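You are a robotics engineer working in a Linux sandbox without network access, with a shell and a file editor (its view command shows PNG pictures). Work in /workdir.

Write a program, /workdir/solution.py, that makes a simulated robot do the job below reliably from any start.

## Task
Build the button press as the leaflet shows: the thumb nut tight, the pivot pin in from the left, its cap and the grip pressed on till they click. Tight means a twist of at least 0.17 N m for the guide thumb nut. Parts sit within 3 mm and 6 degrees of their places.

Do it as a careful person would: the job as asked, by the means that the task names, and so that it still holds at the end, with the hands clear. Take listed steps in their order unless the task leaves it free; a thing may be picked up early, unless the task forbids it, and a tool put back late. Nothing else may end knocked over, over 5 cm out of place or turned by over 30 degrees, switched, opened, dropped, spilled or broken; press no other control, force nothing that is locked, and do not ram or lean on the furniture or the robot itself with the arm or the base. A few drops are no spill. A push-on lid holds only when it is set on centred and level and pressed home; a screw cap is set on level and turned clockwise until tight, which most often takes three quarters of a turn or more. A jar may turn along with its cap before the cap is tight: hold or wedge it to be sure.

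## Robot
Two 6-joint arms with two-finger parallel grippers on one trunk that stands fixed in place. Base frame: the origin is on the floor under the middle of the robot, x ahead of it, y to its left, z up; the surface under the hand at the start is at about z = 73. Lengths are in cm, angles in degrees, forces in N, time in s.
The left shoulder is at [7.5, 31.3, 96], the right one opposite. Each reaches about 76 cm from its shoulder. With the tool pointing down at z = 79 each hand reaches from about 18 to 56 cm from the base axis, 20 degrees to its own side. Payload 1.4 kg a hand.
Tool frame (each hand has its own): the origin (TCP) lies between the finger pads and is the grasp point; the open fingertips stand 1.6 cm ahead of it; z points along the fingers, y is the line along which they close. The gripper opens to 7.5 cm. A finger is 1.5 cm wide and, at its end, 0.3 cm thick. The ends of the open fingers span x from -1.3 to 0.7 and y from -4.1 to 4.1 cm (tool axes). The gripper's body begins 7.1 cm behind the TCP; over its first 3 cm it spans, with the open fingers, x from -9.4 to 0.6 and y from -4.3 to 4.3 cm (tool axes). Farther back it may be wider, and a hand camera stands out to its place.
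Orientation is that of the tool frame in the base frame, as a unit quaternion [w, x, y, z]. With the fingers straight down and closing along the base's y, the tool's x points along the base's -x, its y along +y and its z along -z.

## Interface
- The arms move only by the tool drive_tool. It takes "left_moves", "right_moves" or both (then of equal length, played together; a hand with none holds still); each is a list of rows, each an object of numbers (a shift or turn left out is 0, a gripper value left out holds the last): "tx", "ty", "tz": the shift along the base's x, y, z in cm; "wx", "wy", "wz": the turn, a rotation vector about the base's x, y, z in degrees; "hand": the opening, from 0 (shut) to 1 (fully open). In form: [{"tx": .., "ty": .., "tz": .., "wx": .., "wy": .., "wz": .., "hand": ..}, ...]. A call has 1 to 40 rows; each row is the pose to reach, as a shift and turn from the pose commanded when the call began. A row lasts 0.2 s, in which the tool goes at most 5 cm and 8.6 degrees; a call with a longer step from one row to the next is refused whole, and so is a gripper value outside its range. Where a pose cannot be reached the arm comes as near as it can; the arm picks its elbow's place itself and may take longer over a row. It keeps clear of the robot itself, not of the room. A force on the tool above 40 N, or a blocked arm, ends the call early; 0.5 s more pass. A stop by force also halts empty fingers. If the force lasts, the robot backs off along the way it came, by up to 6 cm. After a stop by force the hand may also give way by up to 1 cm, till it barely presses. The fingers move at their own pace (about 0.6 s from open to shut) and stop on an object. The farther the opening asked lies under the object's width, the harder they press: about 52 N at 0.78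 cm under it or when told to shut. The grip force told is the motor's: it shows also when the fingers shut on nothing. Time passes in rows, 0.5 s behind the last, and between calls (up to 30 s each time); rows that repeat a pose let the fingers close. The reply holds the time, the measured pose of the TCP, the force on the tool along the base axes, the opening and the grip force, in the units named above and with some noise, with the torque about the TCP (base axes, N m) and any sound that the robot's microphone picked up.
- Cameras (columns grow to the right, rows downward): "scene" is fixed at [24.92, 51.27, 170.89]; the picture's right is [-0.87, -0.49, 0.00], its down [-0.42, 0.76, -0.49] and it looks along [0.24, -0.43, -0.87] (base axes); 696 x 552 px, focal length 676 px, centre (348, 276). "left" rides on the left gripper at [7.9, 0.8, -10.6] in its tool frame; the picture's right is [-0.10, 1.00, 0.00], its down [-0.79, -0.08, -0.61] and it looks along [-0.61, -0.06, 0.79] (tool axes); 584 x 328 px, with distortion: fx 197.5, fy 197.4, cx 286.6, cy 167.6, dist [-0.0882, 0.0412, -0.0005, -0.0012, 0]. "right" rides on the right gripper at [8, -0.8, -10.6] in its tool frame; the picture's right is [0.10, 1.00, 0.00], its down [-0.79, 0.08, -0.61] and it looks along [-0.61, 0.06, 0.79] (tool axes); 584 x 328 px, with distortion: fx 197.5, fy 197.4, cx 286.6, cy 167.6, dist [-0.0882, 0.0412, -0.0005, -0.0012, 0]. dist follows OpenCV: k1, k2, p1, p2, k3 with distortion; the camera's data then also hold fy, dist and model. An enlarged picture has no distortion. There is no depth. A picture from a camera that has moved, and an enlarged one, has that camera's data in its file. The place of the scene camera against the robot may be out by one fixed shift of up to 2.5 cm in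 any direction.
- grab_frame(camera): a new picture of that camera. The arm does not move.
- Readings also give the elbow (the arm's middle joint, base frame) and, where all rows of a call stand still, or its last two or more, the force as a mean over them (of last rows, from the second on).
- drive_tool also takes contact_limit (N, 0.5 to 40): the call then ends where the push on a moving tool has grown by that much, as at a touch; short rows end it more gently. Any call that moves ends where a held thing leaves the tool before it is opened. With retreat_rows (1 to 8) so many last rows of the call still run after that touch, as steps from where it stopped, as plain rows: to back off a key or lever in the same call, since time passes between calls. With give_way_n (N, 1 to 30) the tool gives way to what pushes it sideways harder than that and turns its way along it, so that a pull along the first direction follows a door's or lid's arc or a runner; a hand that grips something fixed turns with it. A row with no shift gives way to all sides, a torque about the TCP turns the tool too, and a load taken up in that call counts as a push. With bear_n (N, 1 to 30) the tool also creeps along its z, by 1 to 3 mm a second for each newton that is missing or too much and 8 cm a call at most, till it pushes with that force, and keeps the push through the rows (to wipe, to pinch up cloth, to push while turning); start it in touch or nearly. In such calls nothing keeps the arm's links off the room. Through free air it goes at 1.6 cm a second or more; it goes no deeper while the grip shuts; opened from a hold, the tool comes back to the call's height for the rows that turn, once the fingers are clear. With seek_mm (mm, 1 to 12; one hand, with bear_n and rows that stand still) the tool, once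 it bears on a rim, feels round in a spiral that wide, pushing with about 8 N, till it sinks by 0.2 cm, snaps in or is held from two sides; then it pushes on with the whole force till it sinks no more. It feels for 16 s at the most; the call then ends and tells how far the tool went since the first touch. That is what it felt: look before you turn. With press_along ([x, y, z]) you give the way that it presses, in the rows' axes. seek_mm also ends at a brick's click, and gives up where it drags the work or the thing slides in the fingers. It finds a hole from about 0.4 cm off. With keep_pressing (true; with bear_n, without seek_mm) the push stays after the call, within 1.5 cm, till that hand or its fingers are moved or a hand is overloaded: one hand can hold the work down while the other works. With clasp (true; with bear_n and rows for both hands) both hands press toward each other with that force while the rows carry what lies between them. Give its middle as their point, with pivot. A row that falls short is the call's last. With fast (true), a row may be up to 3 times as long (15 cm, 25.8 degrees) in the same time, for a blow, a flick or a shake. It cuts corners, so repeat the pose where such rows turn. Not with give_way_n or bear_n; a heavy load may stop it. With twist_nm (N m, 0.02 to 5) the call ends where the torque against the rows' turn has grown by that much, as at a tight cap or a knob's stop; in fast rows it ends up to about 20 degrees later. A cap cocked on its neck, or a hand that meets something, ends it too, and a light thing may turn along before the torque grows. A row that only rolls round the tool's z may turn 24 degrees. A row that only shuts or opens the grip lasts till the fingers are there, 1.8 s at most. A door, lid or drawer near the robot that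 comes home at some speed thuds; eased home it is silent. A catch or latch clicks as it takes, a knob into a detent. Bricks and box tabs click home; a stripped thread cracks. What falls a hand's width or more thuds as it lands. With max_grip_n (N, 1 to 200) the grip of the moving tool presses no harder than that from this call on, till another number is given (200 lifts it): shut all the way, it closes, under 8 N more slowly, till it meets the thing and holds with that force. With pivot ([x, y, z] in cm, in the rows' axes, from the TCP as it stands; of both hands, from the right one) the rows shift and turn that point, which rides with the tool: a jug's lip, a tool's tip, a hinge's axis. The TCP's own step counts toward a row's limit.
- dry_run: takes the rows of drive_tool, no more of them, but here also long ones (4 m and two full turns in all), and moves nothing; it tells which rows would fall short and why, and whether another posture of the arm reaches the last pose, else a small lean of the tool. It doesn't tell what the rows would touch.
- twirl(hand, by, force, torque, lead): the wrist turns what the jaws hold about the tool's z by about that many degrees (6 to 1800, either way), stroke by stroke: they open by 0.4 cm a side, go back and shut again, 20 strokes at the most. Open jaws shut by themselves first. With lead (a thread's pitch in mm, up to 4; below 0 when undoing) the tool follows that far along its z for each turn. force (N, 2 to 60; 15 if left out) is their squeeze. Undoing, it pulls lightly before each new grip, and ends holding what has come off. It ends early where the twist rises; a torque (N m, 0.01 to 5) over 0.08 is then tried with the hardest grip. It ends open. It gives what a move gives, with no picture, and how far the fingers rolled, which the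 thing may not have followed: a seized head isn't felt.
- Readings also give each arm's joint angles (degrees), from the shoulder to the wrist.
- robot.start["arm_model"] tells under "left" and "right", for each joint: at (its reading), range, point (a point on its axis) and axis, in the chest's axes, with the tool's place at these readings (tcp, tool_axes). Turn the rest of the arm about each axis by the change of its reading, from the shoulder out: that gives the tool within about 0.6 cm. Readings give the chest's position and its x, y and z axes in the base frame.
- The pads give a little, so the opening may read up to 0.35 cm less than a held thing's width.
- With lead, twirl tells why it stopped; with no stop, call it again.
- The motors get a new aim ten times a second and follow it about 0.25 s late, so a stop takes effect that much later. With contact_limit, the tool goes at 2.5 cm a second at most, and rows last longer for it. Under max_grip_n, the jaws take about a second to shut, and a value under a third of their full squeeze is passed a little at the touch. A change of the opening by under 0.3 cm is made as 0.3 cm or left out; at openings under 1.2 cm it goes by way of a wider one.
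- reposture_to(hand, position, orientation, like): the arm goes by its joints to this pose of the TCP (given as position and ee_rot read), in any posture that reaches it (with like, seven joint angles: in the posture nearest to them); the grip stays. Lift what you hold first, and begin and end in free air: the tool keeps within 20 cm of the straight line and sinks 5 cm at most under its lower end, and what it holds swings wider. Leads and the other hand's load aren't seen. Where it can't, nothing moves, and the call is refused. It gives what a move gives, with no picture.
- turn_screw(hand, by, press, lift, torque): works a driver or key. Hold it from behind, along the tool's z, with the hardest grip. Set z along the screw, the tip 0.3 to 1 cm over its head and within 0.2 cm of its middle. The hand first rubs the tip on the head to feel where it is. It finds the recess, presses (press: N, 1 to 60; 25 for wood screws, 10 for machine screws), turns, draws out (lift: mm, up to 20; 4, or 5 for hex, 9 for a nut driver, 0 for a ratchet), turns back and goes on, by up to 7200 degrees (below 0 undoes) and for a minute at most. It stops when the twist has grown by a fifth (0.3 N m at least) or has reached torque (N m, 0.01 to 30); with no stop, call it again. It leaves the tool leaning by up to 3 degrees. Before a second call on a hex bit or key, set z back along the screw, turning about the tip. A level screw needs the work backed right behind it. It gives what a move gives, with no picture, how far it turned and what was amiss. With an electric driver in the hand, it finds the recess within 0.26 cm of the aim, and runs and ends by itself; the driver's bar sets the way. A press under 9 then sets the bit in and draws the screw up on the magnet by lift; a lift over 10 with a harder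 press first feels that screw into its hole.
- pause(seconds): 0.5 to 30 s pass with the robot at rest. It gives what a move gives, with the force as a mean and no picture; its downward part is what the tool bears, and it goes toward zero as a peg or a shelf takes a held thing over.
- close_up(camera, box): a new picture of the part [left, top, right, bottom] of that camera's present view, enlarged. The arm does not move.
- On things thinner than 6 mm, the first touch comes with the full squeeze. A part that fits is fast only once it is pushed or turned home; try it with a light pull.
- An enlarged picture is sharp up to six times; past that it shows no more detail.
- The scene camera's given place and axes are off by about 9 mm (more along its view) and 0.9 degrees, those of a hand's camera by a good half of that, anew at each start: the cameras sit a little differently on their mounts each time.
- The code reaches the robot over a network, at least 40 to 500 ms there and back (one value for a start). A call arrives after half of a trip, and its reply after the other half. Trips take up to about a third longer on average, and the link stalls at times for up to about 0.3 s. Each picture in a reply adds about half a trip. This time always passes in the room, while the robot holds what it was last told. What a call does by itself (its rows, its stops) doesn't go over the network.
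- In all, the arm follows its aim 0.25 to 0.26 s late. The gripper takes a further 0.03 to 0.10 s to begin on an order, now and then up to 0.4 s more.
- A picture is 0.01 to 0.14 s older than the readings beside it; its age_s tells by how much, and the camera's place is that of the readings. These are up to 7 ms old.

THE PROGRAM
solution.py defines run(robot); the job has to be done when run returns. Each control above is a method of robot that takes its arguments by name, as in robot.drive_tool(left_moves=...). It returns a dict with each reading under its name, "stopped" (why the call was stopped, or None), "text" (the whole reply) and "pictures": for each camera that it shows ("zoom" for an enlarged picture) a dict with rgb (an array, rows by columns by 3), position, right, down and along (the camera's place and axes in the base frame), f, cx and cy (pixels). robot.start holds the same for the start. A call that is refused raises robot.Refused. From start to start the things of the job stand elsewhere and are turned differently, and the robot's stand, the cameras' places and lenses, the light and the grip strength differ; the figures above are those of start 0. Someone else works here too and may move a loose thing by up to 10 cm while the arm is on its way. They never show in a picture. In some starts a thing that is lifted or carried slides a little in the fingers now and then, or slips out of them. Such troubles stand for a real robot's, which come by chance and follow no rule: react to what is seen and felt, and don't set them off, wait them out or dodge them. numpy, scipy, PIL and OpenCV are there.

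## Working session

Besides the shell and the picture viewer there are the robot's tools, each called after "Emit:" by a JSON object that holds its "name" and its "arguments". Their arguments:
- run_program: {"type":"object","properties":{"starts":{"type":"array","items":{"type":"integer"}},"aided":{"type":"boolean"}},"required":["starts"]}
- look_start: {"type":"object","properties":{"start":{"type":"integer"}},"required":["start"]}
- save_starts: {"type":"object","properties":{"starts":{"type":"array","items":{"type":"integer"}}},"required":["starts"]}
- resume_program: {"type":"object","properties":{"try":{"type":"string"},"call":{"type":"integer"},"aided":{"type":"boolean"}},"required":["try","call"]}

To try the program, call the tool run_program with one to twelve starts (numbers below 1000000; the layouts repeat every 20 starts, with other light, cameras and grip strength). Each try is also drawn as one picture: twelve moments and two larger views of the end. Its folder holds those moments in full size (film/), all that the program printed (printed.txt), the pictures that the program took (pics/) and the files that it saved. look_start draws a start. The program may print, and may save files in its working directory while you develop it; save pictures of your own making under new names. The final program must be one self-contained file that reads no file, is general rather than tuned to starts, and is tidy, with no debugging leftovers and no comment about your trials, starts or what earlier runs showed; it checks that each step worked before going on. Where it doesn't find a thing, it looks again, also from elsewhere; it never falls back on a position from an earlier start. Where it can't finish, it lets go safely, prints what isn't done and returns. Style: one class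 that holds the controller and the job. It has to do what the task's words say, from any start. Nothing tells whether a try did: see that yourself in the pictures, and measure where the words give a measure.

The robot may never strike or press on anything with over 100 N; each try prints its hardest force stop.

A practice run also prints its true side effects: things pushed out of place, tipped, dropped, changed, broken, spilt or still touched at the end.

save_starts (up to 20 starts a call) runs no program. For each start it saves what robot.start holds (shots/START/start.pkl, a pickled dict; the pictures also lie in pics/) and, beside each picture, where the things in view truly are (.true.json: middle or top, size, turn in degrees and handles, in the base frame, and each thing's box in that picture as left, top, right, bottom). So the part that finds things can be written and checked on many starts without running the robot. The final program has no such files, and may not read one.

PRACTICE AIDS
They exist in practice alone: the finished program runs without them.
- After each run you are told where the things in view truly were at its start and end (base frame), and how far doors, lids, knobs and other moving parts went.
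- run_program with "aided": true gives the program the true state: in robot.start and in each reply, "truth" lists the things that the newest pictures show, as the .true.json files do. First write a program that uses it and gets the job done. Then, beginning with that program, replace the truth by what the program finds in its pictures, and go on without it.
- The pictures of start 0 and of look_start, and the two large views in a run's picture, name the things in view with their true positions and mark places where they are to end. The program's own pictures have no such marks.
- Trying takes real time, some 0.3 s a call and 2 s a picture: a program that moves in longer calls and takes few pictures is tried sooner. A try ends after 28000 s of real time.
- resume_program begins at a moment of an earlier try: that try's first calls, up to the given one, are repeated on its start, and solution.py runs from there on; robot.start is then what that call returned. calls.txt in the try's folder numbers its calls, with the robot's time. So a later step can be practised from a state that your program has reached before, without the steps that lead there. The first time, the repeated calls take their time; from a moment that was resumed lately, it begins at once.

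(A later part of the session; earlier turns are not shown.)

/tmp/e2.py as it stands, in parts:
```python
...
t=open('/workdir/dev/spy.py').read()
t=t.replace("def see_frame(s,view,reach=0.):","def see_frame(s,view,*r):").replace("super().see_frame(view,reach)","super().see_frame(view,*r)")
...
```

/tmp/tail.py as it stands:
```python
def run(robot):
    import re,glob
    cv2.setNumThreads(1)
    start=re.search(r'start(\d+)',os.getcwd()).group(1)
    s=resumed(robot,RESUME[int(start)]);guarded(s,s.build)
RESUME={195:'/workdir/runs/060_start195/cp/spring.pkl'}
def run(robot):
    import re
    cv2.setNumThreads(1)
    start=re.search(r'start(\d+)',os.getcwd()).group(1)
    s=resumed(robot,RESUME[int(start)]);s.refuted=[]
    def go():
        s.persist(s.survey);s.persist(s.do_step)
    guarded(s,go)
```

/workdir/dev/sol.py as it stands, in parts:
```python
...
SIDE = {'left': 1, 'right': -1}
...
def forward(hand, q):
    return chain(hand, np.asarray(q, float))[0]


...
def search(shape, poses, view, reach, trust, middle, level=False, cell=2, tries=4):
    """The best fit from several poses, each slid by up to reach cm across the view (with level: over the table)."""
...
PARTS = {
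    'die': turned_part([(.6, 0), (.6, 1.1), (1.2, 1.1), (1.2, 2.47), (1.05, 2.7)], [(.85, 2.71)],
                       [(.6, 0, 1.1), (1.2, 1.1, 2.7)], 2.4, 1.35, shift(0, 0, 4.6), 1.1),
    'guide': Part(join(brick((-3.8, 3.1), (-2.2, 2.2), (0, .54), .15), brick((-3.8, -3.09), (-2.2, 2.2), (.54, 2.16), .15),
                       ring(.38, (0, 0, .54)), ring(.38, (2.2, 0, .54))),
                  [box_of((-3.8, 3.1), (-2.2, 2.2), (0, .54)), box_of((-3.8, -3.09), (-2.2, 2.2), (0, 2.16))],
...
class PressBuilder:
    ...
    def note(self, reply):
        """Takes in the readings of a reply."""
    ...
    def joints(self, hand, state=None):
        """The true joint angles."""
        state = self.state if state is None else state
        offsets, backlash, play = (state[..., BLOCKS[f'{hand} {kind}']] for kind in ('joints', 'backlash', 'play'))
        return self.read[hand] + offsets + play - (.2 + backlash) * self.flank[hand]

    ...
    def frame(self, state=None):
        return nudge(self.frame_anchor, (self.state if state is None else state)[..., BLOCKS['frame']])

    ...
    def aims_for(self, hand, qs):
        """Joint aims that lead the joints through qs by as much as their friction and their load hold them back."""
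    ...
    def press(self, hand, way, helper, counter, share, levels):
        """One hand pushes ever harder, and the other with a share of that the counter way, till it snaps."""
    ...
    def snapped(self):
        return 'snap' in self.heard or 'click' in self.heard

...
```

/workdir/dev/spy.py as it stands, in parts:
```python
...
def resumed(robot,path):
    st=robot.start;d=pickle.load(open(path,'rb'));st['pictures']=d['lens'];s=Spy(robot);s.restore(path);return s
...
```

```bash
cd /workdir; sed -n 1,130p src/d_core.py
```

```text
# ---------------------------------------------------------------- the controller and the job

# What the pictures teach, in blocks of six numbers: each arm's joint offsets, backlash, passing play,
# camera mount and the place of its load, then the places of the scene camera, the frame and the part in focus.
BLOCKS = {name: slice(6 * i, 6 * i + 6) for i, name in enumerate(
    [f'{hand} {kind}' for hand in SIDE for kind in ('joints', 'backlash', 'play', 'mount', 'load')]
    + ['scene', 'frame', 'focus'])}
PLAY = .13
ARM_DOUBT = [1, 1, 1, 2.5, 2.5, 3] + [.1] * 6 + [PLAY] * 6 + [.4, .4, .4, .5, .5, .5] + [0] * 6
FIRST_DOUBT = np.array(ARM_DOUBT * 2 + [1.5, 1.5, 2, 1, 1, 1] + [5, 5, .2, .1, .1, 10] + [0] * 6)
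LOOSE = trust_of(1.5, 1.5, 1.5, 4, 4, 4)
FOLDED = -53., 133, 20, 0, 0  # all joints but the first of an arm that is out of the way
USUAL_LAG = np.array([[-.45, -.9, -.5, -.6, -.55, -.3], [.45, .7, .6, .5, .55, .3]])  # degrees, turning down and up


class PressBuilder:
    def __init__(self, robot):
        self.robot = robot
        self.state, self.spread = 0 * FIRST_DOUBT, np.diag(FIRST_DOUBT ** 2)
        self.read, self.gap, self.grip, self.heard = {}, {}, {}, ''
        self.flank = {hand: np.zeros(6) for hand in SIDE}
        self.note(robot.start)
        self.aim = {hand: forward(hand, q) for hand, q in self.read.items()}
        self.lag = {hand: USUAL_LAG.copy() for hand in SIDE}
        self.lens = robot.start['pictures']
        self.mounts = {hand: inverse(self.aim[hand]) @ self.told_camera(self.lens[hand]) for hand in SIDE}
        self.white = {name: np.median(lens['rgb'], (0, 1)) for name, lens in self.lens.items()}
        self.frame_anchor, self.front = None, 0.
        self.loose, self.last_seen = {}, {}
        self.seated, self.tried, self.fast, self.faint = {}, set(), set(), set()
        self.held, self.focus = {}, None
        self.fixtures, self.unsure, self.refuted = [], [], []
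        self.failed = {hand: [] for hand in SIDE}
        self.folded = {hand: self.out_of_sight(hand) for hand in SIDE}
        self.random = np.random.default_rng(0)

    # ------------------------------------------------------------ readings and estimates

    def note(self, reply):
        """Takes in the readings of a reply."""
        self.heard += ''.join(line for line in reply.get('text', '').splitlines() if line.startswith('heard'))
        for hand in SIDE:
            if hand + '_position' in reply:
                R = Rotation.from_quat(np.roll(reply[hand + '_ee_rot'], -1)).as_matrix()
                self.note_pose(hand, pose(R, reply[hand + '_position']))
                self.gap[hand], self.grip[hand] = reply[hand + '_finger_gap'], reply[hand + '_gripper_force']
        return reply

    def note_pose(self, hand, T):
        q = joints_for(hand, T)[0]
        kept = np.exp(-np.maximum(np.abs(q - self.read.get(hand, q)) - .08, 0) / 3)
        play = BLOCKS[hand + ' play']
        self.state[play] *= kept
        self.spread[play] *= kept[:, None]
        self.spread[:, play] *= kept
        self.spread[play, play] += np.diag(PLAY ** 2 * (1 - kept ** 2))
        self.read[hand] = q

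    @staticmethod
    def told_camera(picture):
        axes = np.array([picture['right'], picture['down'], picture['along']]).T
        return pose(Rotation.from_matrix(axes).as_matrix(), picture['position'])

    def note_flanks(self, hand):
        """Works out on which side of its backlash each joint's torque holds it."""
        q = self.read[hand]
        lead = joints_for(hand, self.aim[hand])[0] - q - self.lag[hand].mean(0)
        torque = STIFFNESS * np.radians(lead + give(hand, q, (-3.8, 0, -10), 7.5 * Z)) + [0, 5, 4, 0, 0, 0]
        self.flank[hand] = np.tanh(torque / .25)

    def offsets(self, hand):
        return self.state[BLOCKS[hand + ' joints']]

    def joints(self, hand, state=None):
        """The true joint angles."""
        state = self.state if state is None else state
        offsets, backlash, play = (state[..., BLOCKS[f'{hand} {kind}']] for kind in ('joints', 'backlash', 'play'))
        return self.read[hand] + offsets + play - (.2 + backlash) * self.flank[hand]

    def lead(self, hand):
        """By how much each joint's aim leads it."""
        return joints_for(hand, self.aim[hand])[0] + self.offsets(hand) - self.joints(hand)

    def tool(self, hand):
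        return forward(hand, self.joints(hand))

    def mount(self, hand, state=None):
        return nudge(self.mounts[hand], (self.state if state is None else state)[..., BLOCKS[hand + ' mount']])

    def camera(self, name, state=None):
        state = self.state if state is None else state
        if name == 'scene':
            return nudge(self.told_camera(self.lens[name]), state[..., BLOCKS[name]])
        return forward(name, self.joints(name, state)) @ self.mount(name, state)

    def frame(self, state=None):
        return nudge(self.frame_anchor, (self.state if state is None else state)[..., BLOCKS['frame']])

    def level(self):
        """The table's height."""
        return TABLE if self.frame_anchor is None else self.frame()[2, 3]

    def unsettle_frame(self, cm, degrees, guess=None):
        """Allows for the frame having slid or turned on the table."""
        block = BLOCKS['frame']
        if guess is not None:
            slid = between(self.frame(), guess)
            self.frame_anchor = self.frame() @ pose(turn(2, slid[5]), [slid[0], slid[1], 0])
            self.state[block] = 0
        self.spread[block, block] += np.diag([cm, cm, 0, 0, 0, degrees]) ** 2

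    def work(self, state=None):
        """The frame's pose, shifted as far as the part in focus is off its seat."""
        state = self.state if state is None else state
        seat = PARTS[self.focus].seat if self.focus else np.eye(4)
        return nudge(self.frame(state) @ seat, state[..., BLOCKS['focus']]) @ inverse(seat)

    def focus_on(self, name):
        """Has the pictures correct the place of that seated part from now on, or of none."""
        self.focus, block = name, BLOCKS['focus']
        self.state[block] = self.spread[block] = self.spread[:, block] = 0
        if name:
            self.state[block] = between(PARTS[name].seat, self.seated[name])
            self.unsettle_focus(1)

    def focus_kind(self):
        return 'pinned lever' if self.focus == 'lever' and 'pin' in self.fast else self.focus

    def unsettle_focus(self, share):
        if self.focus:
```

```bash
cd /workdir; grep -n "def drive" -A62 src/d_core.py; grep -n "def strength" -A14 src/*.py; grep -n "def resumed" -A22 dev/*.py | head -60; cat build.py
```

```text
451:    def drive(self, aims, gaps=None, **options):
452-        """Plays aims (for each hand, poses as the motors read them) and gaps as rows; tells whether all were played."""
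453-        count = len(next(iter(aims.values())))
454-        paths, sources = {hand: [] for hand in aims}, []
455-        for i in range(count):
456-            steps = {hand: (paths[hand][-1] if i else self.aim[hand], aims[hand][i]) for hand in aims}
457-            sizes = np.array([np.linalg.norm(between(*step).reshape(2, 3), axis=1) for step in steps.values()])
458-            sources += [i] * (1 + int((sizes / [4.8, 8.3]).max()))
459-            for hand, step in steps.items():
460-                paths[hand] += list(blend(*step, sources.count(i)))
461-        for first in range(0, len(sources), 40):
462-            moves, chunk = {}, slice(first, first + 40)
463-            for hand, path in paths.items():
464-                rows, origin = np.array(path[chunk]), self.aim[hand]
465-                values = np.c_[rows[:, :3, 3] - origin[:3, 3], rotvec(rows[:, :3, :3] @ origin[:3, :3].T)]
466-                if gaps and hand in gaps:
467-                    values = np.c_[values, np.clip(np.broadcast_to(gaps[hand], count)[sources[chunk]] / FULL_GAP, 0, 1)]
468-                moves[hand + '_moves'] = [dict(zip(('tx', 'ty', 'tz', 'wx', 'wy', 'wz', 'hand'), row)) for row in values.tolist()]
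469-            try:
470-                reply = self.note(self.robot.drive_tool(**moves, **options))
471-            except self.robot.Refused as refusal:
472-                raise Trouble(f'a move was refused: {refusal}') from refusal
473-            short = reply['stopped'] or 'out of reach' in reply['text']
474-            for hand, path in paths.items():
475-                self.aim[hand] = path[chunk][-1]
476-                if short:
477-                    self.aim_here(hand, reply)
478-                self.note_flanks(hand)
479-            if 'blocked (' in str(short):
480-                raise Trouble('an arm has met something')
481-            if short:
482-                return False
483-        return True
484-
485-    def aim_here(self, hand, reply):
486-        """Makes the pose that a reply tells of the commanded one, which is not known after a stop."""
487-        self.aim[hand] = forward(hand, self.read[hand])
488-        try:
489-            self.note(self.robot.reposture_to(hand=hand, position=reply[hand + '_position'], orientation=reply[hand + '_ee_rot'],
490-                                              like=reply[hand + '_joint angles']))
491-        except self.robot.Refused:
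492-            self.aim[hand] = forward(hand, self.read[hand] + self.lag[hand].mean(0))
493-
494-    def burden(self, hand, q):
495-        """By how much the joints' aims must lead to bear the held part."""
496-        if hand not in self.held:
497-            return np.zeros(6)
498-        name = self.held[hand][0]
499-        return give(hand, q, apply(self.in_hand(hand), balance_of(name)), WEIGHT[name] * Z)
500-
501-    def aims_for(self, hand, qs):
502-        """Joint aims that lead the joints through qs by as much as their friction and their load hold them back."""
503-        at = self.joints(hand) - self.offsets(hand)
504-        aim = at + self.lag[hand].mean(0)
505-        aims, ways = [], np.zeros(6)
506-        for q in qs - self.offsets(hand):
507-            going = np.abs(q - at) > .06
508-            ways = np.where(going, np.sign(q - at), ways)
509-            at = np.where(going, q, at)
510-            aim = np.where(going, at + np.where(ways > 0, self.lag[hand][1], self.lag[hand][0]), aim)
511-            aims.append(np.clip(aim + self.burden(hand, at), LOWEST, HIGHEST))
512-        return np.array(aims), ways
513-
src/b_vision.py:195:def strength(view, value):
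src/b_vision.py-196-    value = np.maximum(value - .7 * view['grain'], 0)
src/b_vision.py-197-    return value / (value + 2.5 * view['grain'])
src/b_vision.py-198-
src/b_vision.py-199-
src/b_vision.py-200-def crossings(view, uv, normals, reach):
src/b_vision.py-201-    """Offsets and strengths of the picture's edges along each normal."""
src/b_vision.py-202-    steps = np.arange(-reach - 1, reach + 2.)
src/b_vision.py-203-    grid = np.float32(uv[:, None] + normals[:, None] * steps[:, None])
src/b_vision.py-204-    tangent = np.float32(normals[:, None, ::-1] * [1, -1])
src/b_vision.py-205-    tensor = sum(cv2.remap(view['tensor'], grid + k * tangent, None, cv2.INTER_LINEAR) for k in (-2, 0, 2)) / 3
src/b_vision.py-206-    value = contrast(tensor, normals[:, :1], normals[:, 1:])
src/b_vision.py-207-    before, here, after = value[:, :-2], value[:, 1:-1], value[:, 2:]
src/b_vision.py-208-    peak = (here >= before) & (here > after)
src/b_vision.py-209-    fine = .5 * (before - after) / np.minimum(before - 2 * here + after, -1e-9)
--
src/f_parts.py:537:    def strength(self, hand, q, way):
src/f_parts.py-538-        """The force with which a hand can push that way before its aim leads it too far."""
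src/f_parts.py-539-        lead = give(hand, q, PINCH, 30 * way)
src/f_parts.py-540-        return 30 * MOST_LEAD / np.abs(lead).max() if self.spare_angle(hand, q + lead) > -1 else 0.
src/f_parts.py-541-
src/f_parts.py-542-    def grasp_worth(self, hand, grasps, gap, without, way=None, enough=20):
src/f_parts.py-543-        """For tool poses in the frame's axes: how well the hand gets there and pushes that way; 0 where it can't."""
src/f_parts.py-544-        q, spare = self.reach(hand, np.array([self.frame() @ grasps @ shift(0, 0, -back) for back in (0, 2.5)]))
src/f_parts.py-545-        able, worth = np.flatnonzero((spare.min(0) > 3) & (np.abs(q[0, :, 4]) < 72)), np.zeros(len(grasps))
src/f_parts.py-546-        for i, room in zip(able, self.room(hand, q[:, able], gap, self.obstacles(hand, without))[0].min(0) if len(able) else ()):
src/f_parts.py-547-            if room > -.1:
src/f_parts.py-548-                force = enough if way is None else min(self.strength(hand, q[0, i], way), enough)
src/f_parts.py-549-                worth[i] = force + 6 * min(room, 1) + min(spare[:, i].min(), 12) / 4 + self.random.random()
src/f_parts.py-550-        return worth * .9 ** self.dislike(hand, self.frame() @ grasps)
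src/f_parts.py-551-
dev/spy.py:59:def resumed(robot,path):
dev/spy.py-60-    st=robot.start;d=pickle.load(open(path,'rb'));st['pictures']=d['lens'];s=Spy(robot);s.restore(path);return s
dev/spy.py-61-def best(view): return max([f[0] for f in view['id']['fits'].values()],default=0)
dev/spy.py-62-def _wrap(name,fn):
dev/spy.py-63-    base=getattr(PressBuilder,name,None)
dev/spy.py-64-    if base: setattr(Spy,name,lambda s,*a,**k: fn(s,lambda:base(s,*a,**k),*a,**k))
dev/spy.py-65-def _loose(s,f,name,a,view,*r):
dev/spy.py-66-    T=f();log(f"   v{view['id']['n']} {name} loose {best(view):.2f}",None if T is None else T[:3,3]-a[:3,3]);return T
dev/spy.py-67-def _dumping(tag):
dev/spy.py-68-    def g(s,f,*a,**k):
dev/spy.py-69-        try: return f()
dev/spy.py-70-        except Trouble as e:
dev/spy.py-71-            if __name__!='offline': s.args=[[tuple(b) for b in x] if isinstance(x,list) and x and isinstance(x[0],Box) else x for x in a];s.checkpoint(f'fail_{tag}_{s.robot.n}')
dev/spy.py-72-            raise
dev/spy.py-73-    return g
dev/spy.py-74-_wrap('travel',_dumping('travel'))
dev/spy.py-75-def _held(s,f,hand,camera=None):
dev/spy.py-76-    a=s.load(hand);ok=f();b=s.load(hand);v=s.shots[-1];R=s.frame()[:3,:3].T
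dev/spy.py-77-    log(f"   v{v['n']} {v['name']} held {ok} {best(dict(id=v)):.2f}",R@(b[:3,3]-a[:3,3]),R@rotvec(b[:3,:3]@a[:3,:3].T));return ok
dev/spy.py-78-def _focus(s,f,camera,*a):
dev/spy.py-79-    ok=f();v=s.shots[-1];log(f"   v{v['n']} {camera} focus {s.focus} {ok} {best(dict(id=v)):.2f}",s.state[BLOCKS['focus']]);return ok
dev/spy.py-80-_wrap('see_focus',_focus)
dev/spy.py-81-def _settle(s,f,hand,T,*a,**k):
#!/usr/bin/env python3
"""build.py [tail.py]: src/*.py -> dev/sol.py and solution.py (with the dev tail if given)"""
import sys,glob
code=''.join(open(f).read() for f in sorted(glob.glob('/workdir/src/*.py')))
open('/workdir/dev/sol.py','w').write(code)
if len(sys.argv)>1: code+='\n\n'+open('/workdir/dev/spy.py').read()+'\n'+open(sys.argv[1]).read()
open('/workdir/solution.py','w').write(code)
```

```bash
cd /workdir; sed -n 1,60p dev/spy.py | cut -c1-260; grep -n "press" dev/spy.py | cut -c1-400; ls runs/068_start280 runs/068_start280/cp
```

```text
import pickle,time,os,sys
np.set_printoptions(precision=2,suppress=True,linewidth=170)
GY=180
NAMES={'die':'lower die','guide':'edge guide','nut':'guide thumb nut','bush':'guide bush','spring':'return spring','ram':'press ram','lever':'press lever','pin':'pivot pin','cap':'pivot cap','grip':'lever grip','block':'die block'}
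LOG=open('log.txt','a',buffering=1) if __name__!='offline' else sys.stdout
def log(*a): print(*a,file=LOG)
class Tap:
    def __init__(s,r): s.r=r;s.start=r.start;s.Refused=r.Refused;s.n=0;s.truth={};s.t=0;s.pics=0;s.real=0;s.eat(r.start)
    def eat(s,r):
        for t in r.get('truth',[]) or []: s.truth[t['name']]=t
        s.t=r.get('t',s.t)
    def __getattr__(s,k):
        if k.startswith('__'): raise AttributeError(k)
        def f(**a):
            s.n+=1;t0=time.time();r=getattr(s.r,k)(**a);s.real+=time.time()-t0;s.eat(r);s.pics+=k in('close_up','grab_frame')
            e=[l[:260] for l in r['text'].split('\n') if l.strip() and not l.startswith(('left_','right_','chest','t:')) and 'joints allow' not in l and 'stops so far' not in l] if k not in('close_up','grab_frame') else []
            if e or r.get('stopped'): log(f'   ! #{s.n} {k}',r.get('stopped'),e)
            return r
        return f
_fit=fit;LAST={}
def fit(shape,T,v,trust,widths=(4,2,1)):
    m=_fit(shape,T,v,trust,widths)
    if 'id' in v:
        d=v['id']['fits'];k=len(shape['edges'])
        if k not in d or m.score>d[k][0]:
            e=outline(shape,m.pose,v);d[k]=(m.score,np.float32(project(v,apply(m.pose,e[:,:3]))),inverse(v['camera'])@m.pose)
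    return m
class Spy(PressBuilder):
    def __init__(s,robot):
        s.shots=[];s.t0=time.time();super().__init__(Tap(robot))
    def say(s,*a): log(f'[#{s.robot.n} t={s.robot.t:.0f} real={time.time()-s.t0:.0f} cpu={time.process_time():.0f}]',*a)
    def look(s,name,point=None,radius=0.):
        v=super().look(name,point,radius);n=len(s.shots);os.makedirs('v',exist_ok=True)
        cv2.imwrite(f'v/{n:03d}.png',v['rgb'][...,::-1])
        v['id']=dict(n=n,call=s.robot.n,name=name,f=v['f'],centre=v['centre'],camera=v['camera'],fits={},by=sys._getframe(1).f_code.co_name,gap=dict(s.gap),read=dict(s.read),mounts=s.mounts,frame=None if s.frame_anchor is None else s.frame(),truth=dict(s.robot
        s.shots.append(v['id']);return v
    def see_frame(s,view,*r):
        a=inverse(view['camera'])@s.frame();ok=super().see_frame(view,*r);d=between(a@shift(0,2,15),inverse(view['camera'])@s.frame()@shift(0,2,15))
        log(f"   v{view['id']['n']} {view['name']} frame {'ok' if ok else 'FAILED'} {max([f[0] for f in view['id']['fits'].values()],default=0):.2f}",d);return ok
    def dump(s): pickle.dump(s.shots,open('shots.pkl','wb'))
    def checkpoint(s,tag):
        d={k:v for k,v in s.__dict__.items() if k not in('robot','shots','t0','homed')};d['_truth']=s.robot.truth;d['_n']=s.robot.n
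        os.makedirs('cp',exist_ok=True);pickle.dump({k:(v if k!='fixtures' else [tuple(b) for b in v]) for k,v in d.items()},open(f'cp/{tag}.pkl','wb'));s.say('CHECKPOINT',tag,'call',s.robot.n)
    def restore(s,path):
        d=pickle.load(open(path,'rb'));s.robot.truth=d.pop('_truth');s.robot.n=d.pop('_n');s.__dict__.update(d);s.last_seen=s.last_seen if isinstance(s.last_seen,dict) else {};s.fixtures=[Box(*b) for b in s.fixtures];s.troubles=0;s.failed={h:[] for h in SIDE}
        n=6*len(BLOCKS)-len(s.state);s.state=np.pad(s.state,(0,n));s.spread=np.pad(s.spread,(0,n))
    def true_frame(s):
        t=s.robot.truth['press frame'];return pose(turn(2,t['yaw']),[*t['centre'][:2],73])@shift(-FRAME_MIDDLE)
    def true_parts(s):
        for k,n in NAMES.items():
            t=s.robot.truth.get(n)
            if not t or k in s.seated or k in [n for n,_ in s.held.values()]: continue
            c=np.array(t['centre']);R=turn(2,t['yaw'])
            if k=='block': s.loose[k]=pose(turn(2,t['yaw']+(90 if t['size'][0]<t['size'][1] else 0)),[c[0],c[1],73])
            elif k=='guide': s.loose[k]=pose(R,[c[0],c[1],73])@shift(.35,0,0)
            elif k=='lever': s.loose[k]=pose(turn(2,t['yaw']),[c[0],c[1],73])@shift(0,7.6,0)
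            elif k=='grip': s.loose[k]=shift(c[0],c[1],73)@pose(turn(2,t['yaw']+GY))@RESTS['grip'][0]
            else: s.loose[k]=shift(c-[0,0,PARTS[k].height/2])
def resumed(robot,path):
    st=robot.start;d=pickle.load(open(path,'rb'));st['pictures']=d['lens'];s=Spy(robot);s.restore(path);return s
2:np.set_printoptions(precision=2,suppress=True,linewidth=170)
4:NAMES={'die':'lower die','guide':'edge guide','nut':'guide thumb nut','bush':'guide bush','spring':'return spring','ram':'press ram','lever':'press lever','pin':'pivot pin','cap':'pivot cap','grip':'lever grip','block':'die block'}
48:        t=s.robot.truth['press frame'];return pose(turn(2,t['yaw']),[*t['centre'][:2],73])@shift(-FRAME_MIDDLE)
96:    t=s.robot.truth.get('press frame');return t and (t['centre'][:2],t['yaw'],t.get('tilt'))
122:  **{k:_tell(k) for k in 'see_seated tighten_nut snap_cap snap_grip press recover forget find_frame inspect_loose set_down lay_down tumble refute enter lower retake leave'.split()}).items(): _wrap(n,fn)
132:    if by=='press': log('   press',ok,*[f"{k[0]} at {apply(inverse(s.frame()),s.tool(k)[:3,3])} q {s.joints(k).round()} maxlead {np.abs(joints_for(k,aims[k])[0]-s.read[k]).max(0).round(1)}" for k in SIDE])
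runs/068_start280:
calls.txt
cp
film
film.png
log.txt
pics
printed.txt
shots.pkl
solution.py
v

runs/068_start280/cp:
bush.pkl
cap.pkl
die.pkl
fail_travel_843.pkl
grip.pkl
guide.pkl
home.pkl
lever.pkl
nut.pkl
pin.pkl
ram.pkl
ready.pkl
spring.pkl
```

```bash
cd /workdir; cat > /tmp/t_snap.py <<'E'
def run(robot):
    cv2.setNumThreads(1)
    exec(open('/tmp/snap_body.py').read(),globals())
    body(robot)
E
cat > /tmp/snap_body.py <<'E'
def tell(s,tag):
    r=s.robot.grab_frame(camera='scene');t=s.robot.truth
    print(tag,s.robot.t,[(k,t[k]['centre'],t[k]['yaw'],t[k].get('tilt')) for k in ('lower die','press frame','lever grip','press lever') if k in t],s.heard)
def body(robot):
    s=resumed(robot,'/workdir/runs/068_start280/cp/cap.pkl')
    s.note(robot.start);s.heard=''
    for hand in SIDE: s.aim[hand]=forward(hand,s.aims_for(hand,s.joints(hand)[None])[0])[0]
    back=-(s.frame()@PARTS['grip'].seat)[:3,2]
    tell(s,'before')
    for level in (31,35):
        s.press('left',back,'right',-Z,lambda force:np.minimum(1.3*force-7,29),(level,))
        tell(s,f'after {level}')
        if s.snapped(): break
    s.note(s.robot.pause(seconds=2));tell(s,'later')
E
python build.py /tmp/t_snap.py
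```

```text
(no output)
```

Emit:
{"name": "resume_program", "arguments": {"try": "068_start280", "call": 966, "aided": true}}

```text
start 280: the program ran to its end; ended at 1761 s after 7 calls; force stops 0; side effects: press frame is still touched; press grip is still touched; picture: runs/069_start280/film.png
truly, at the start (base frame, cm): press frame middle [53.7, 4.1, 85.1], turned -170.0 degrees; lower die middle [50.7, 23.6, 76.4], turned -101.0 degrees; guide bush middle [65.9, 26.4, 74.8], turned -135.0 degrees; return spring middle [32.4, 13.0, 74.2], turned -112.0 degrees; press ram middle [35.1, 36.2, 78.0], turned 2.0 degrees; press lever middle [40.7, -22.8, 74.0], turned -1.0 degrees; pivot pin middle [51.8, 29.0, 77.0], turned -101.0 degrees; edge guide middle [58.5, -18.9, 74.1], turned -127.0 degrees; pivot cap middle [46.7, -23.6, 73.8], turned -147.0 degrees; lever grip middle [43.1, -39.2, 74.4], turned 68.0 degrees; guide thumb nut middle [49.5, -29.1, 73.9], turned 0.0 degrees; torn waist middle [39.0, -71.0, 74.7], turned -90.0 degrees; die block middle [51.8, 29.0, 74.6], turned -101.0 degrees; new waist middle [50.0, -71.0, 74.7], turned -90.0 degrees
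truly, at the end (base frame, cm): press frame middle [49.6, -7.5, 85.1], turned -92.0 degrees; lower die middle [45.3, -5.6, 78.9], turned -157.0 degrees; guide bush middle [45.3, -5.6, 89.5], turned -164.0 degrees; return spring middle [45.2, -5.5, 92.5], turned -166.0 degrees; press ram middle [45.3, -5.6, 89.7], turned -76.0 degrees; press lever middle [43.2, -5.9, 95.7], turned -89.0 degrees; pivot pin middle [50.8, -5.7, 95.7], turned 178.0 degrees; edge guide middle [45.1, -12.0, 79.8], turned -92.0 degrees; pivot cap middle [50.7, -8.7, 95.7], turned 178.0 degrees; lever grip middle [34.2, -6.1, 95.8], turned 91.0 degrees; guide thumb nut middle [45.2, -12.3, 80.2], turned -96.0 degrees
before 1750.4 [('lower die', [44.7, -6.5, 78.9], -152.0, 0), ('press frame', [49.1, -8.1, 85.1], -87.0, 0), ('lever grip', [33.6, -6.9, 95.6], 91.0, 90), ('press lever', [42.8, -6.6, 95.7], -88.0, 90)] 
after 31 1753.9 [('lower die', [44.7, -6.5, 78.9], -152.0, 0), ('press frame', [49.1, -8.1, 85.1], -87.0, 0), ('lever grip', [33.6, -6.8, 95.6], 91.0, 90), ('press lever', [42.8, -6.6, 95.7], -88.0, 90)] 
after 35 1757.3 [('lower die', [45.3, -5.6, 78.9], -157.0, 0), ('press frame', [49.6, -7.5, 85.1], -92.0, 0), ('lever grip', [34.3, -6.1, 95.8], 91.0, 90), ('press lever', [43.3, -5.9, 95.7], -89.0, 90)] heard: snap
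later 1760.3 [('lower die', [45.3, -5.6, 78.9], -157.0, 0), ('press frame', [49.6, -7.5, 85.1], -92.0, 0), ('lever grip', [34.2, -6.1, 95.8], 91.0, 90), ('press lever', [43.2, -5.9, 95.7], -89.0, 90)] heard: snap
```

```bash
cd /workdir; cat > /tmp/snap_body.py <<'E'
import re
def tell(s,tag):
    r=s.robot.grab_frame(camera='scene');t=s.robot.truth
    print(tag,s.robot.t,[(k[-5:],t[k]['centre'],t[k]['yaw'],t[k].get('tilt')) for k in ('lower die','press frame') if k in t],s.heard)
def body(robot):
    n=int(re.search(r'(\d+)_start',os.getcwd()).group(1))
    s=resumed(robot,'/workdir/runs/068_start280/cp/cap.pkl')
    s.note(robot.start);s.heard=''
    for hand in SIDE: s.aim[hand]=forward(hand,s.aims_for(hand,s.joints(hand)[None])[0])[0]
    back=-(s.frame()@PARTS['grip'].seat)[:3,2]
    first=[32,33,34,36,38,31.5][n%6]
    for level in (first,first+4):
        s.press('left',back,'right',-Z,lambda force:np.minimum(1.3*force-7,29),(level,))
        tell(s,f'after {level}')
        if s.snapped(): break
E
```

```text
(no output)
```

Emit:
{"name": "resume_program", "arguments": {"try": "068_start280", "call": 966, "aided": true}}

```text
start 280: the program ran to its end; ended at 1754 s after 2 calls; force stops 0; side effects: press frame is still touched; press grip is still touched; picture: runs/070_start280/film.png
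truly, at the start (base frame, cm): press frame middle [53.7, 4.1, 85.1], turned -170.0 degrees; lower die middle [50.7, 23.6, 76.4], turned -101.0 degrees; guide bush middle [65.9, 26.4, 74.8], turned -135.0 degrees; return spring middle [32.4, 13.0, 74.2], turned -112.0 degrees; press ram middle [35.1, 36.2, 78.0], turned 2.0 degrees; press lever middle [40.7, -22.8, 74.0], turned -1.0 degrees; pivot pin middle [51.8, 29.0, 77.0], turned -101.0 degrees; edge guide middle [58.5, -18.9, 74.1], turned -127.0 degrees; pivot cap middle [46.7, -23.6, 73.8], turned -147.0 degrees; lever grip middle [43.1, -39.2, 74.4], turned 68.0 degrees; guide thumb nut middle [49.5, -29.1, 73.9], turned 0.0 degrees; torn waist middle [39.0, -71.0, 74.7], turned -90.0 degrees; die block middle [51.8, 29.0, 74.6], turned -101.0 degrees; new waist middle [50.0, -71.0, 74.7], turned -90.0 degrees
truly, at the end (base frame, cm): press frame middle [49.6, -7.5, 85.1], turned -92.0 degrees; lower die middle [45.4, -5.6, 78.9], turned -157.0 degrees; guide bush middle [45.3, -5.6, 89.5], turned -164.0 degrees; return spring middle [45.2, -5.5, 92.5], turned -166.0 degrees; press ram middle [45.3, -5.5, 89.7], turned -77.0 degrees; press lever middle [43.3, -5.9, 95.7], turned -89.0 degrees; pivot pin middle [51.0, -5.7, 95.7], turned 178.0 degrees; edge guide middle [45.1, -11.9, 79.8], turned -92.0 degrees; pivot cap middle [50.9, -8.6, 95.7], turned 178.0 degrees; lever grip middle [34.3, -6.0, 95.7], turned 91.0 degrees; guide thumb nut middle [45.2, -12.2, 80.2], turned -96.0 degrees
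after 38 1753.6 [('r die', [45.4, -5.6, 78.9], -157.0, 0), ('frame', [49.6, -7.5, 85.1], -92.0, 0)] heard: snap
```

Emit:
{"name": "resume_program", "arguments": {"try": "068_start280", "call": 966, "aided": true}}

```text
start 280: the program ran to its end; ended at 1757 s after 4 calls; force stops 0; side effects: press frame is still touched; press grip is still touched; picture: runs/071_start280/film.png
truly, at the start (base frame, cm): press frame middle [53.7, 4.1, 85.1], turned -170.0 degrees; lower die middle [50.7, 23.6, 76.4], turned -101.0 degrees; guide bush middle [65.9, 26.4, 74.8], turned -135.0 degrees; return spring middle [32.4, 13.0, 74.2], turned -112.0 degrees; press ram middle [35.1, 36.2, 78.0], turned 2.0 degrees; press lever middle [40.7, -22.8, 74.0], turned -1.0 degrees; pivot pin middle [51.8, 29.0, 77.0], turned -101.0 degrees; edge guide middle [58.5, -18.9, 74.1], turned -127.0 degrees; pivot cap middle [46.7, -23.6, 73.8], turned -147.0 degrees; lever grip middle [43.1, -39.2, 74.4], turned 68.0 degrees; guide thumb nut middle [49.5, -29.1, 73.9], turned 0.0 degrees; torn waist middle [39.0, -71.0, 74.7], turned -90.0 degrees; die block middle [51.8, 29.0, 74.6], turned -101.0 degrees; new waist middle [50.0, -71.0, 74.7], turned -90.0 degrees
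truly, at the end (base frame, cm): press frame middle [49.6, -7.6, 85.1], turned -92.0 degrees; lower die middle [45.3, -5.6, 78.9], turned -157.0 degrees; guide bush middle [45.3, -5.6, 89.5], turned -164.0 degrees; return spring middle [45.2, -5.6, 92.5], turned -166.0 degrees; press ram middle [45.3, -5.6, 89.7], turned -76.0 degrees; press lever middle [43.2, -6.0, 95.7], turned -89.0 degrees; pivot pin middle [50.8, -5.7, 95.7], turned 178.0 degrees; edge guide middle [45.1, -12.0, 79.8], turned -92.0 degrees; pivot cap middle [50.7, -8.7, 95.7], turned 178.0 degrees; lever grip middle [34.2, -6.1, 95.7], turned 91.0 degrees; guide thumb nut middle [45.2, -12.3, 80.2], turned -96.0 degrees
after 31.5 1753.6 [('r die', [44.8, -6.5, 78.9], -153.0, 0), ('frame', [49.1, -8.1, 85.1], -88.0, 0)] 
after 35.5 1757.0 [('r die', [45.3, -5.6, 78.9], -157.0, 0), ('frame', [49.6, -7.6, 85.1], -92.0, 0)] heard: snap
```

Emit:
{"name": "resume_program", "arguments": {"try": "068_start280", "call": 966, "aided": true}}

```text
start 280: the program ran to its end; ended at 1757 s after 4 calls; force stops 0; side effects: press frame is still touched; press grip is still touched; picture: runs/072_start280/film.png
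truly, at the start (base frame, cm): press frame middle [53.7, 4.1, 85.1], turned -170.0 degrees; lower die middle [50.7, 23.6, 76.4], turned -101.0 degrees; guide bush middle [65.9, 26.4, 74.8], turned -135.0 degrees; return spring middle [32.4, 13.0, 74.2], turned -112.0 degrees; press ram middle [35.1, 36.2, 78.0], turned 2.0 degrees; press lever middle [40.7, -22.8, 74.0], turned -1.0 degrees; pivot pin middle [51.8, 29.0, 77.0], turned -101.0 degrees; edge guide middle [58.5, -18.9, 74.1], turned -127.0 degrees; pivot cap middle [46.7, -23.6, 73.8], turned -147.0 degrees; lever grip middle [43.1, -39.2, 74.4], turned 68.0 degrees; guide thumb nut middle [49.5, -29.1, 73.9], turned 0.0 degrees; torn waist middle [39.0, -71.0, 74.7], turned -90.0 degrees; die block middle [51.8, 29.0, 74.6], turned -101.0 degrees; new waist middle [50.0, -71.0, 74.7], turned -90.0 degrees
truly, at the end (base frame, cm): press frame middle [49.6, -7.5, 85.1], turned -92.0 degrees; lower die middle [45.4, -5.6, 78.9], turned -157.0 degrees; guide bush middle [45.3, -5.6, 89.5], turned -165.0 degrees; return spring middle [45.2, -5.5, 92.5], turned -166.0 degrees; press ram middle [45.3, -5.5, 89.7], turned -77.0 degrees; press lever middle [43.2, -5.9, 95.7], turned -89.0 degrees; pivot pin middle [50.9, -5.7, 95.7], turned 178.0 degrees; edge guide middle [45.1, -11.9, 79.8], turned -92.0 degrees; pivot cap middle [50.7, -8.6, 95.7], turned 178.0 degrees; lever grip middle [34.2, -6.0, 95.8], turned 91.0 degrees; guide thumb nut middle [45.2, -12.2, 80.2], turned -96.0 degrees
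after 32 1753.6 [('r die', [44.7, -6.5, 78.9], -152.0, 0), ('frame', [49.1, -8.1, 85.1], -88.0, 0)] 
after 36 1757.0 [('r die', [45.4, -5.6, 78.9], -157.0, 0), ('frame', [49.6, -7.5, 85.1], -92.0, 0)] heard: snap
```

Emit:
{"name": "resume_program", "arguments": {"try": "068_start280", "call": 966, "aided": true}}

```text
start 280: the program ran to its end; ended at 1757 s after 4 calls; force stops 0; side effects: press frame is still touched; press grip is still touched; picture: runs/073_start280/film.png
truly, at the start (base frame, cm): press frame middle [53.7, 4.1, 85.1], turned -170.0 degrees; lower die middle [50.7, 23.6, 76.4], turned -101.0 degrees; guide bush middle [65.9, 26.4, 74.8], turned -135.0 degrees; return spring middle [32.4, 13.0, 74.2], turned -112.0 degrees; press ram middle [35.1, 36.2, 78.0], turned 2.0 degrees; press lever middle [40.7, -22.8, 74.0], turned -1.0 degrees; pivot pin middle [51.8, 29.0, 77.0], turned -101.0 degrees; edge guide middle [58.5, -18.9, 74.1], turned -127.0 degrees; pivot cap middle [46.7, -23.6, 73.8], turned -147.0 degrees; lever grip middle [43.1, -39.2, 74.4], turned 68.0 degrees; guide thumb nut middle [49.5, -29.1, 73.9], turned 0.0 degrees; torn waist middle [39.0, -71.0, 74.7], turned -90.0 degrees; die block middle [51.8, 29.0, 74.6], turned -101.0 degrees; new waist middle [50.0, -71.0, 74.7], turned -90.0 degrees
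truly, at the end (base frame, cm): press frame middle [49.6, -7.5, 85.1], turned -92.0 degrees; lower die middle [45.4, -5.5, 78.9], turned -157.0 degrees; guide bush middle [45.4, -5.5, 89.5], turned -165.0 degrees; return spring middle [45.3, -5.4, 92.5], turned -166.0 degrees; press ram middle [45.4, -5.5, 89.7], turned -77.0 degrees; press lever middle [43.4, -5.8, 95.7], turned -90.0 degrees; pivot pin middle [51.0, -5.7, 95.7], turned 178.0 degrees; edge guide middle [45.1, -11.9, 79.8], turned -92.0 degrees; pivot cap middle [50.9, -8.6, 95.7], turned 178.0 degrees; lever grip middle [34.4, -5.9, 95.7], turned 90.0 degrees; guide thumb nut middle [45.2, -12.2, 80.2], turned -96.0 degrees
after 33 1753.6 [('r die', [45.2, -5.9, 78.9], -155.0, 0), ('frame', [49.4, -7.7, 85.1], -90.0, 0)] 
after 37 1757.0 [('r die', [45.4, -5.5, 78.9], -157.0, 0), ('frame', [49.6, -7.5, 85.1], -92.0, 0)] heard: snap
```

```bash
cd /workdir/dev; cat t9.py | cut -c1-250; python t9.py 2>&1 | tail -30 | cut -c1-200; cat ends.py; head -3 /tmp/ends66.txt | cut -c1-400
```

```text
import numpy as np,glob,re,pickle
from sol import *
np.set_printoptions(precision=2,suppress=True,linewidth=170)
rows=[]
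for d in sorted(glob.glob('../runs/059_*')+glob.glob('../runs/06*')):
    try: log=open(d+'/log.txt').read();S=pickle.load(open(d+'/shots.pkl','rb'))
    except Exception: continue
    for m in re.finditer(r"v(\d+) (\w+) focus lever True ([\d.]+) \[([^\]]*)\]\n.*see_seated \['lever'\] (\w+)\n(.*)\n",log):
        n=int(m.group(1));s=S[n]
        if 'pin' in s['seated']: continue
        T=s['truth'];F=T['press frame'];M=pose(turn(2,F['yaw']),F['centre'])@shift(-1.75,-4.25,-12.1)
        t=apply(inverse(M),T['press lever']['centre']);v=np.array(m.group(4).split(),float)
        eye=apply(inverse(s['frame']),s['camera'][:3,3])-[0,0,22.7]
        nxt=re.search(r"enter \['left'\] None\n((?:   .*\n)*?)\[[^\]]*\] lower \['left'\] (\w+)",log[m.end():])
        lay=re.findall(r'lay .*-> \[([^\]]*)\]',log[:m.start()])[-1].split()[1]
        rows.append((round(t[1]+2.1,2),v[1],v[2],lay,eye.round(),m.group(2)[0],m.group(3),m.group(5),d[8:],n,nxt and (nxt.group(1).count('rock'),nxt.group(2))))
for r in sorted(rows,key=lambda r:r[0]): print(*r)
a=np.array([(r[0],r[1],float(r[3])) for r in rows]);print(a.mean(0),a.std(0),np.corrcoef(a.T),(a[:,0]-a[:,1]).std())
0.08 -0.12 -0.03 -0.02 [ -1. -11.  15.] r 0.73 True 063_start224 317 (0, 'True')
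0.08 0.14 -0.01 0.04 [-14.   1.  12.] l 0.84 True 068_start278 302 (0, 'True')
0.1 -0.01 0.02 0.11 [  1. -12.  14.] r 0.66 True 064_start231 389 (0, 'True')
0.1 0.04 0.01 0.05 [ 0. -7. 16.] r 0.79 True 064_start232 334 (0, 'True')
0.1 -0.06 -0.01 0.03 [ 0. -8. 15.] r 0.87 True 067_start260 375 (0, 'True')
0.11 -0.03 0.07 0.05 [  1. -12.  11.] r 0.75 True 062_start213 384 (0, 'True')
0.11 -0.05 -0.02 0.03 [ -1. -14.  14.] r 0.86 True 064_start228 386 (0, 'True')
0.12 0.02 0.02 0.05 [  1. -16.  12.] r 0.81 True 067_start269 429 (0, 'True')
0.13 0.0 0.02 0.09 [  0. -14.  13.] r 0.78 True 062_start196 373 (0, 'True')
0.13 -0.04 -0.0 0.15 [ 1. -9. 13.] r 0.83 True 062_start203 329 (0, 'True')
0.13 0.01 0.02 0.13 [  0. -13.  14.] l 0.78 True 063_start217 368 (0, 'True')
0.13 0.05 0.03 0.07 [  1. -15.  15.] r 0.70 True 063_start219 323 (0, 'True')
0.13 -0.06 -0.02 0.05 [  1. -11.  16.] r 0.80 True 063_start223 270 (0, 'True')
0.13 0.04 0.01 0.08 [ -1. -11.  16.] r 0.87 True 067_start263 286 (0, 'True')
0.14 -0.01 0.01 0.08 [  1. -13.  16.] r 0.80 True 059_start181 364 (0, 'True')
0.14 0.03 0.03 0.12 [ -2. -12.  15.] r 0.72 True 067_start261 832 (0, 'True')
0.14 0.07 0.01 0.09 [15. -4. 12.] r 0.62 True 068_start271 335 (0, 'True')
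0.14 0.03 -0.02 0.14 [-18.  -2.   8.] l 0.74 True 068_start280 311 (0, 'True')
0.15 -0.02 0.03 0.06 [-1. -8. 15.] r 0.78 True 060_start198 464 (0, 'True')
0.15 0.0 0.01 0.11 [ -4. -13.  15.] r 0.74 True 060_start199 358 (1, 'True')
0.16 0.11 -0.01 0.15 [  5. -10.  14.] r 0.68 True 063_start216 437 (0, 'True')
0.17 0.02 0.02 0.12 [ -0. -13.  15.] r 0.74 True 067_start261 741 (3, 'False')
0.19 0.05 0.04 0.11 [  1. -18.  14.] r 0.83 True 064_start233 569 (0, 'True')
0.19 0.04 0.01 0.08 [ -0. -14.  15.] r 0.79 True 067_start259 341 (0, 'True')
0.2 -0.03 -0.01 0.03 [ -1. -14.  13.] r 0.60 True 059_start185 301 (0, 'True')
0.2 0.1 -0.03 0.14 [-16.  -0.  12.] l 0.83 True 068_start275 285 (0, 'True')
0.26 0.11 0.05 0.13 [  4. -11.  13.] r 0.76 True 067_start266 352 (1, 'True')
[-0.   -0.04  0.04] [0.15 0.12 0.07] [[1.   0.84 0.56]
 [0.84 1.   0.44]
 [0.56 0.44 1.  ]] 0.08456338325272994
"""end states as printed by run_program: offsets of each part from its seat, in the frame's axes"""
import numpy as np,sys
names='frame die bush spring ram lever pin guide cap grip nut'.split()
seat=dict(frame=(1.75,4.25,85.1),die=(0,0,78.9),bush=(0,0,89.5),spring=(0,0,92.5),ram=(0,0,89.7),lever=(0,-2.05,95.7),pin=(-.1,5.5,95.7),
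          guide=(6.29,0,79.8),cap=(2.82,5.5,95.7),grip=(0,-10.95,95.6),nut=(6.64,0,80.2))
def check(start,text):
    P=np.array(text.split(),float).reshape(11,4);S=np.array([seat[n] for n in names])
    best=None
    for yaw in P[0,3]+np.linspace(-.5,.5,21):   # the printed turn is rounded to a degree
        a=np.radians(yaw);R=np.array([[np.cos(a),-np.sin(a)],[np.sin(a),np.cos(a)]])
        L=(P[:,:2]-P[0,:2])@R+S[0,:2];e=np.c_[L,P[:,2]]-S
        c=(e[[1,2,6,10],:2]**2).sum()
        if best is None or c<best[0]: best=c,e
    d=np.linalg.norm(best[1],axis=1)*10
    t=[(P[i,3]-P[0,3]-o+90)%180-90 for i,o in((5,0),(6,90),(7,0),(8,90))]
    print(start,'mm:',' '.join(f'{n} {v:.1f}' for n,v in zip(names[1:],d[1:])),'| worst',names[d.argmax()],round(d.max(),1),'| deg',np.abs(t).max())
if __name__=='__main__':
    for line in open(sys.argv[1]):
        if line.strip(): check(*line.split(':'))
251: 48.0 -10.8 85.1 -83 43.6 -9.6 78.9 -148 43.6 -9.6 89.5 -147 43.5 -9.5 92.5 128 43.5 -9.6 89.7 -90 41.6 -9.9 95.7 -82 49.1 -8.8 95.7 -173 44.5 -15.9 79.8 -84 49.5 -11.7 95.7 -173 32.7 -11.1 95.6 -83 44.4 -16.2 80.2 176
252: 46.2 -9.2 85.1 -82 41.8 -8.0 78.9 -139 41.7 -8.0 89.5 -73 41.7 -7.9 92.5 -114 41.7 -8.0 89.7 45 39.8 -8.4 95.7 -82 47.2 -7.2 95.7 -172 42.6 -14.3 79.8 -82 47.6 -10.1 95.7 -172 30.9 -9.6 95.6 -83 42.6 -14.5 80.2 -15
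253: 48.1 -10.5 85.1 -84 43.7 -9.3 78.9 -111 43.7 -9.2 89.5 -168 43.6 -9.2 92.5 -59 43.7 -9.2 89.7 120 41.8 -9.5 95.7 -83 49.2 -8.5 95.7 6 44.4 -15.5 79.8 -84 49.6 -11.4 95.7 -174 32.8 -10.5 95.6 109 44.4 -15.8 80.2 96
```

```bash
cd /workdir; python build.py; python /tmp/lint.py | tail; awk 'length>130' solution.py | wc -l; wc -l solution.py; grep -n "open(\|pickle\|truth" solution.py; tail -3 solution.py; cp solution.py /tmp/solution_074.py
```

```text
unused local identify ground
unused local missing known
unused local spots grid
unused local plan axes
unused local lean_in back
unused local lean_in lean
unused local lay aim
unused local haul_way marks
unused local put_grip aim
attrs set()
0
3054 solution.py

def run(robot):
    PressBuilder(robot).build()
```

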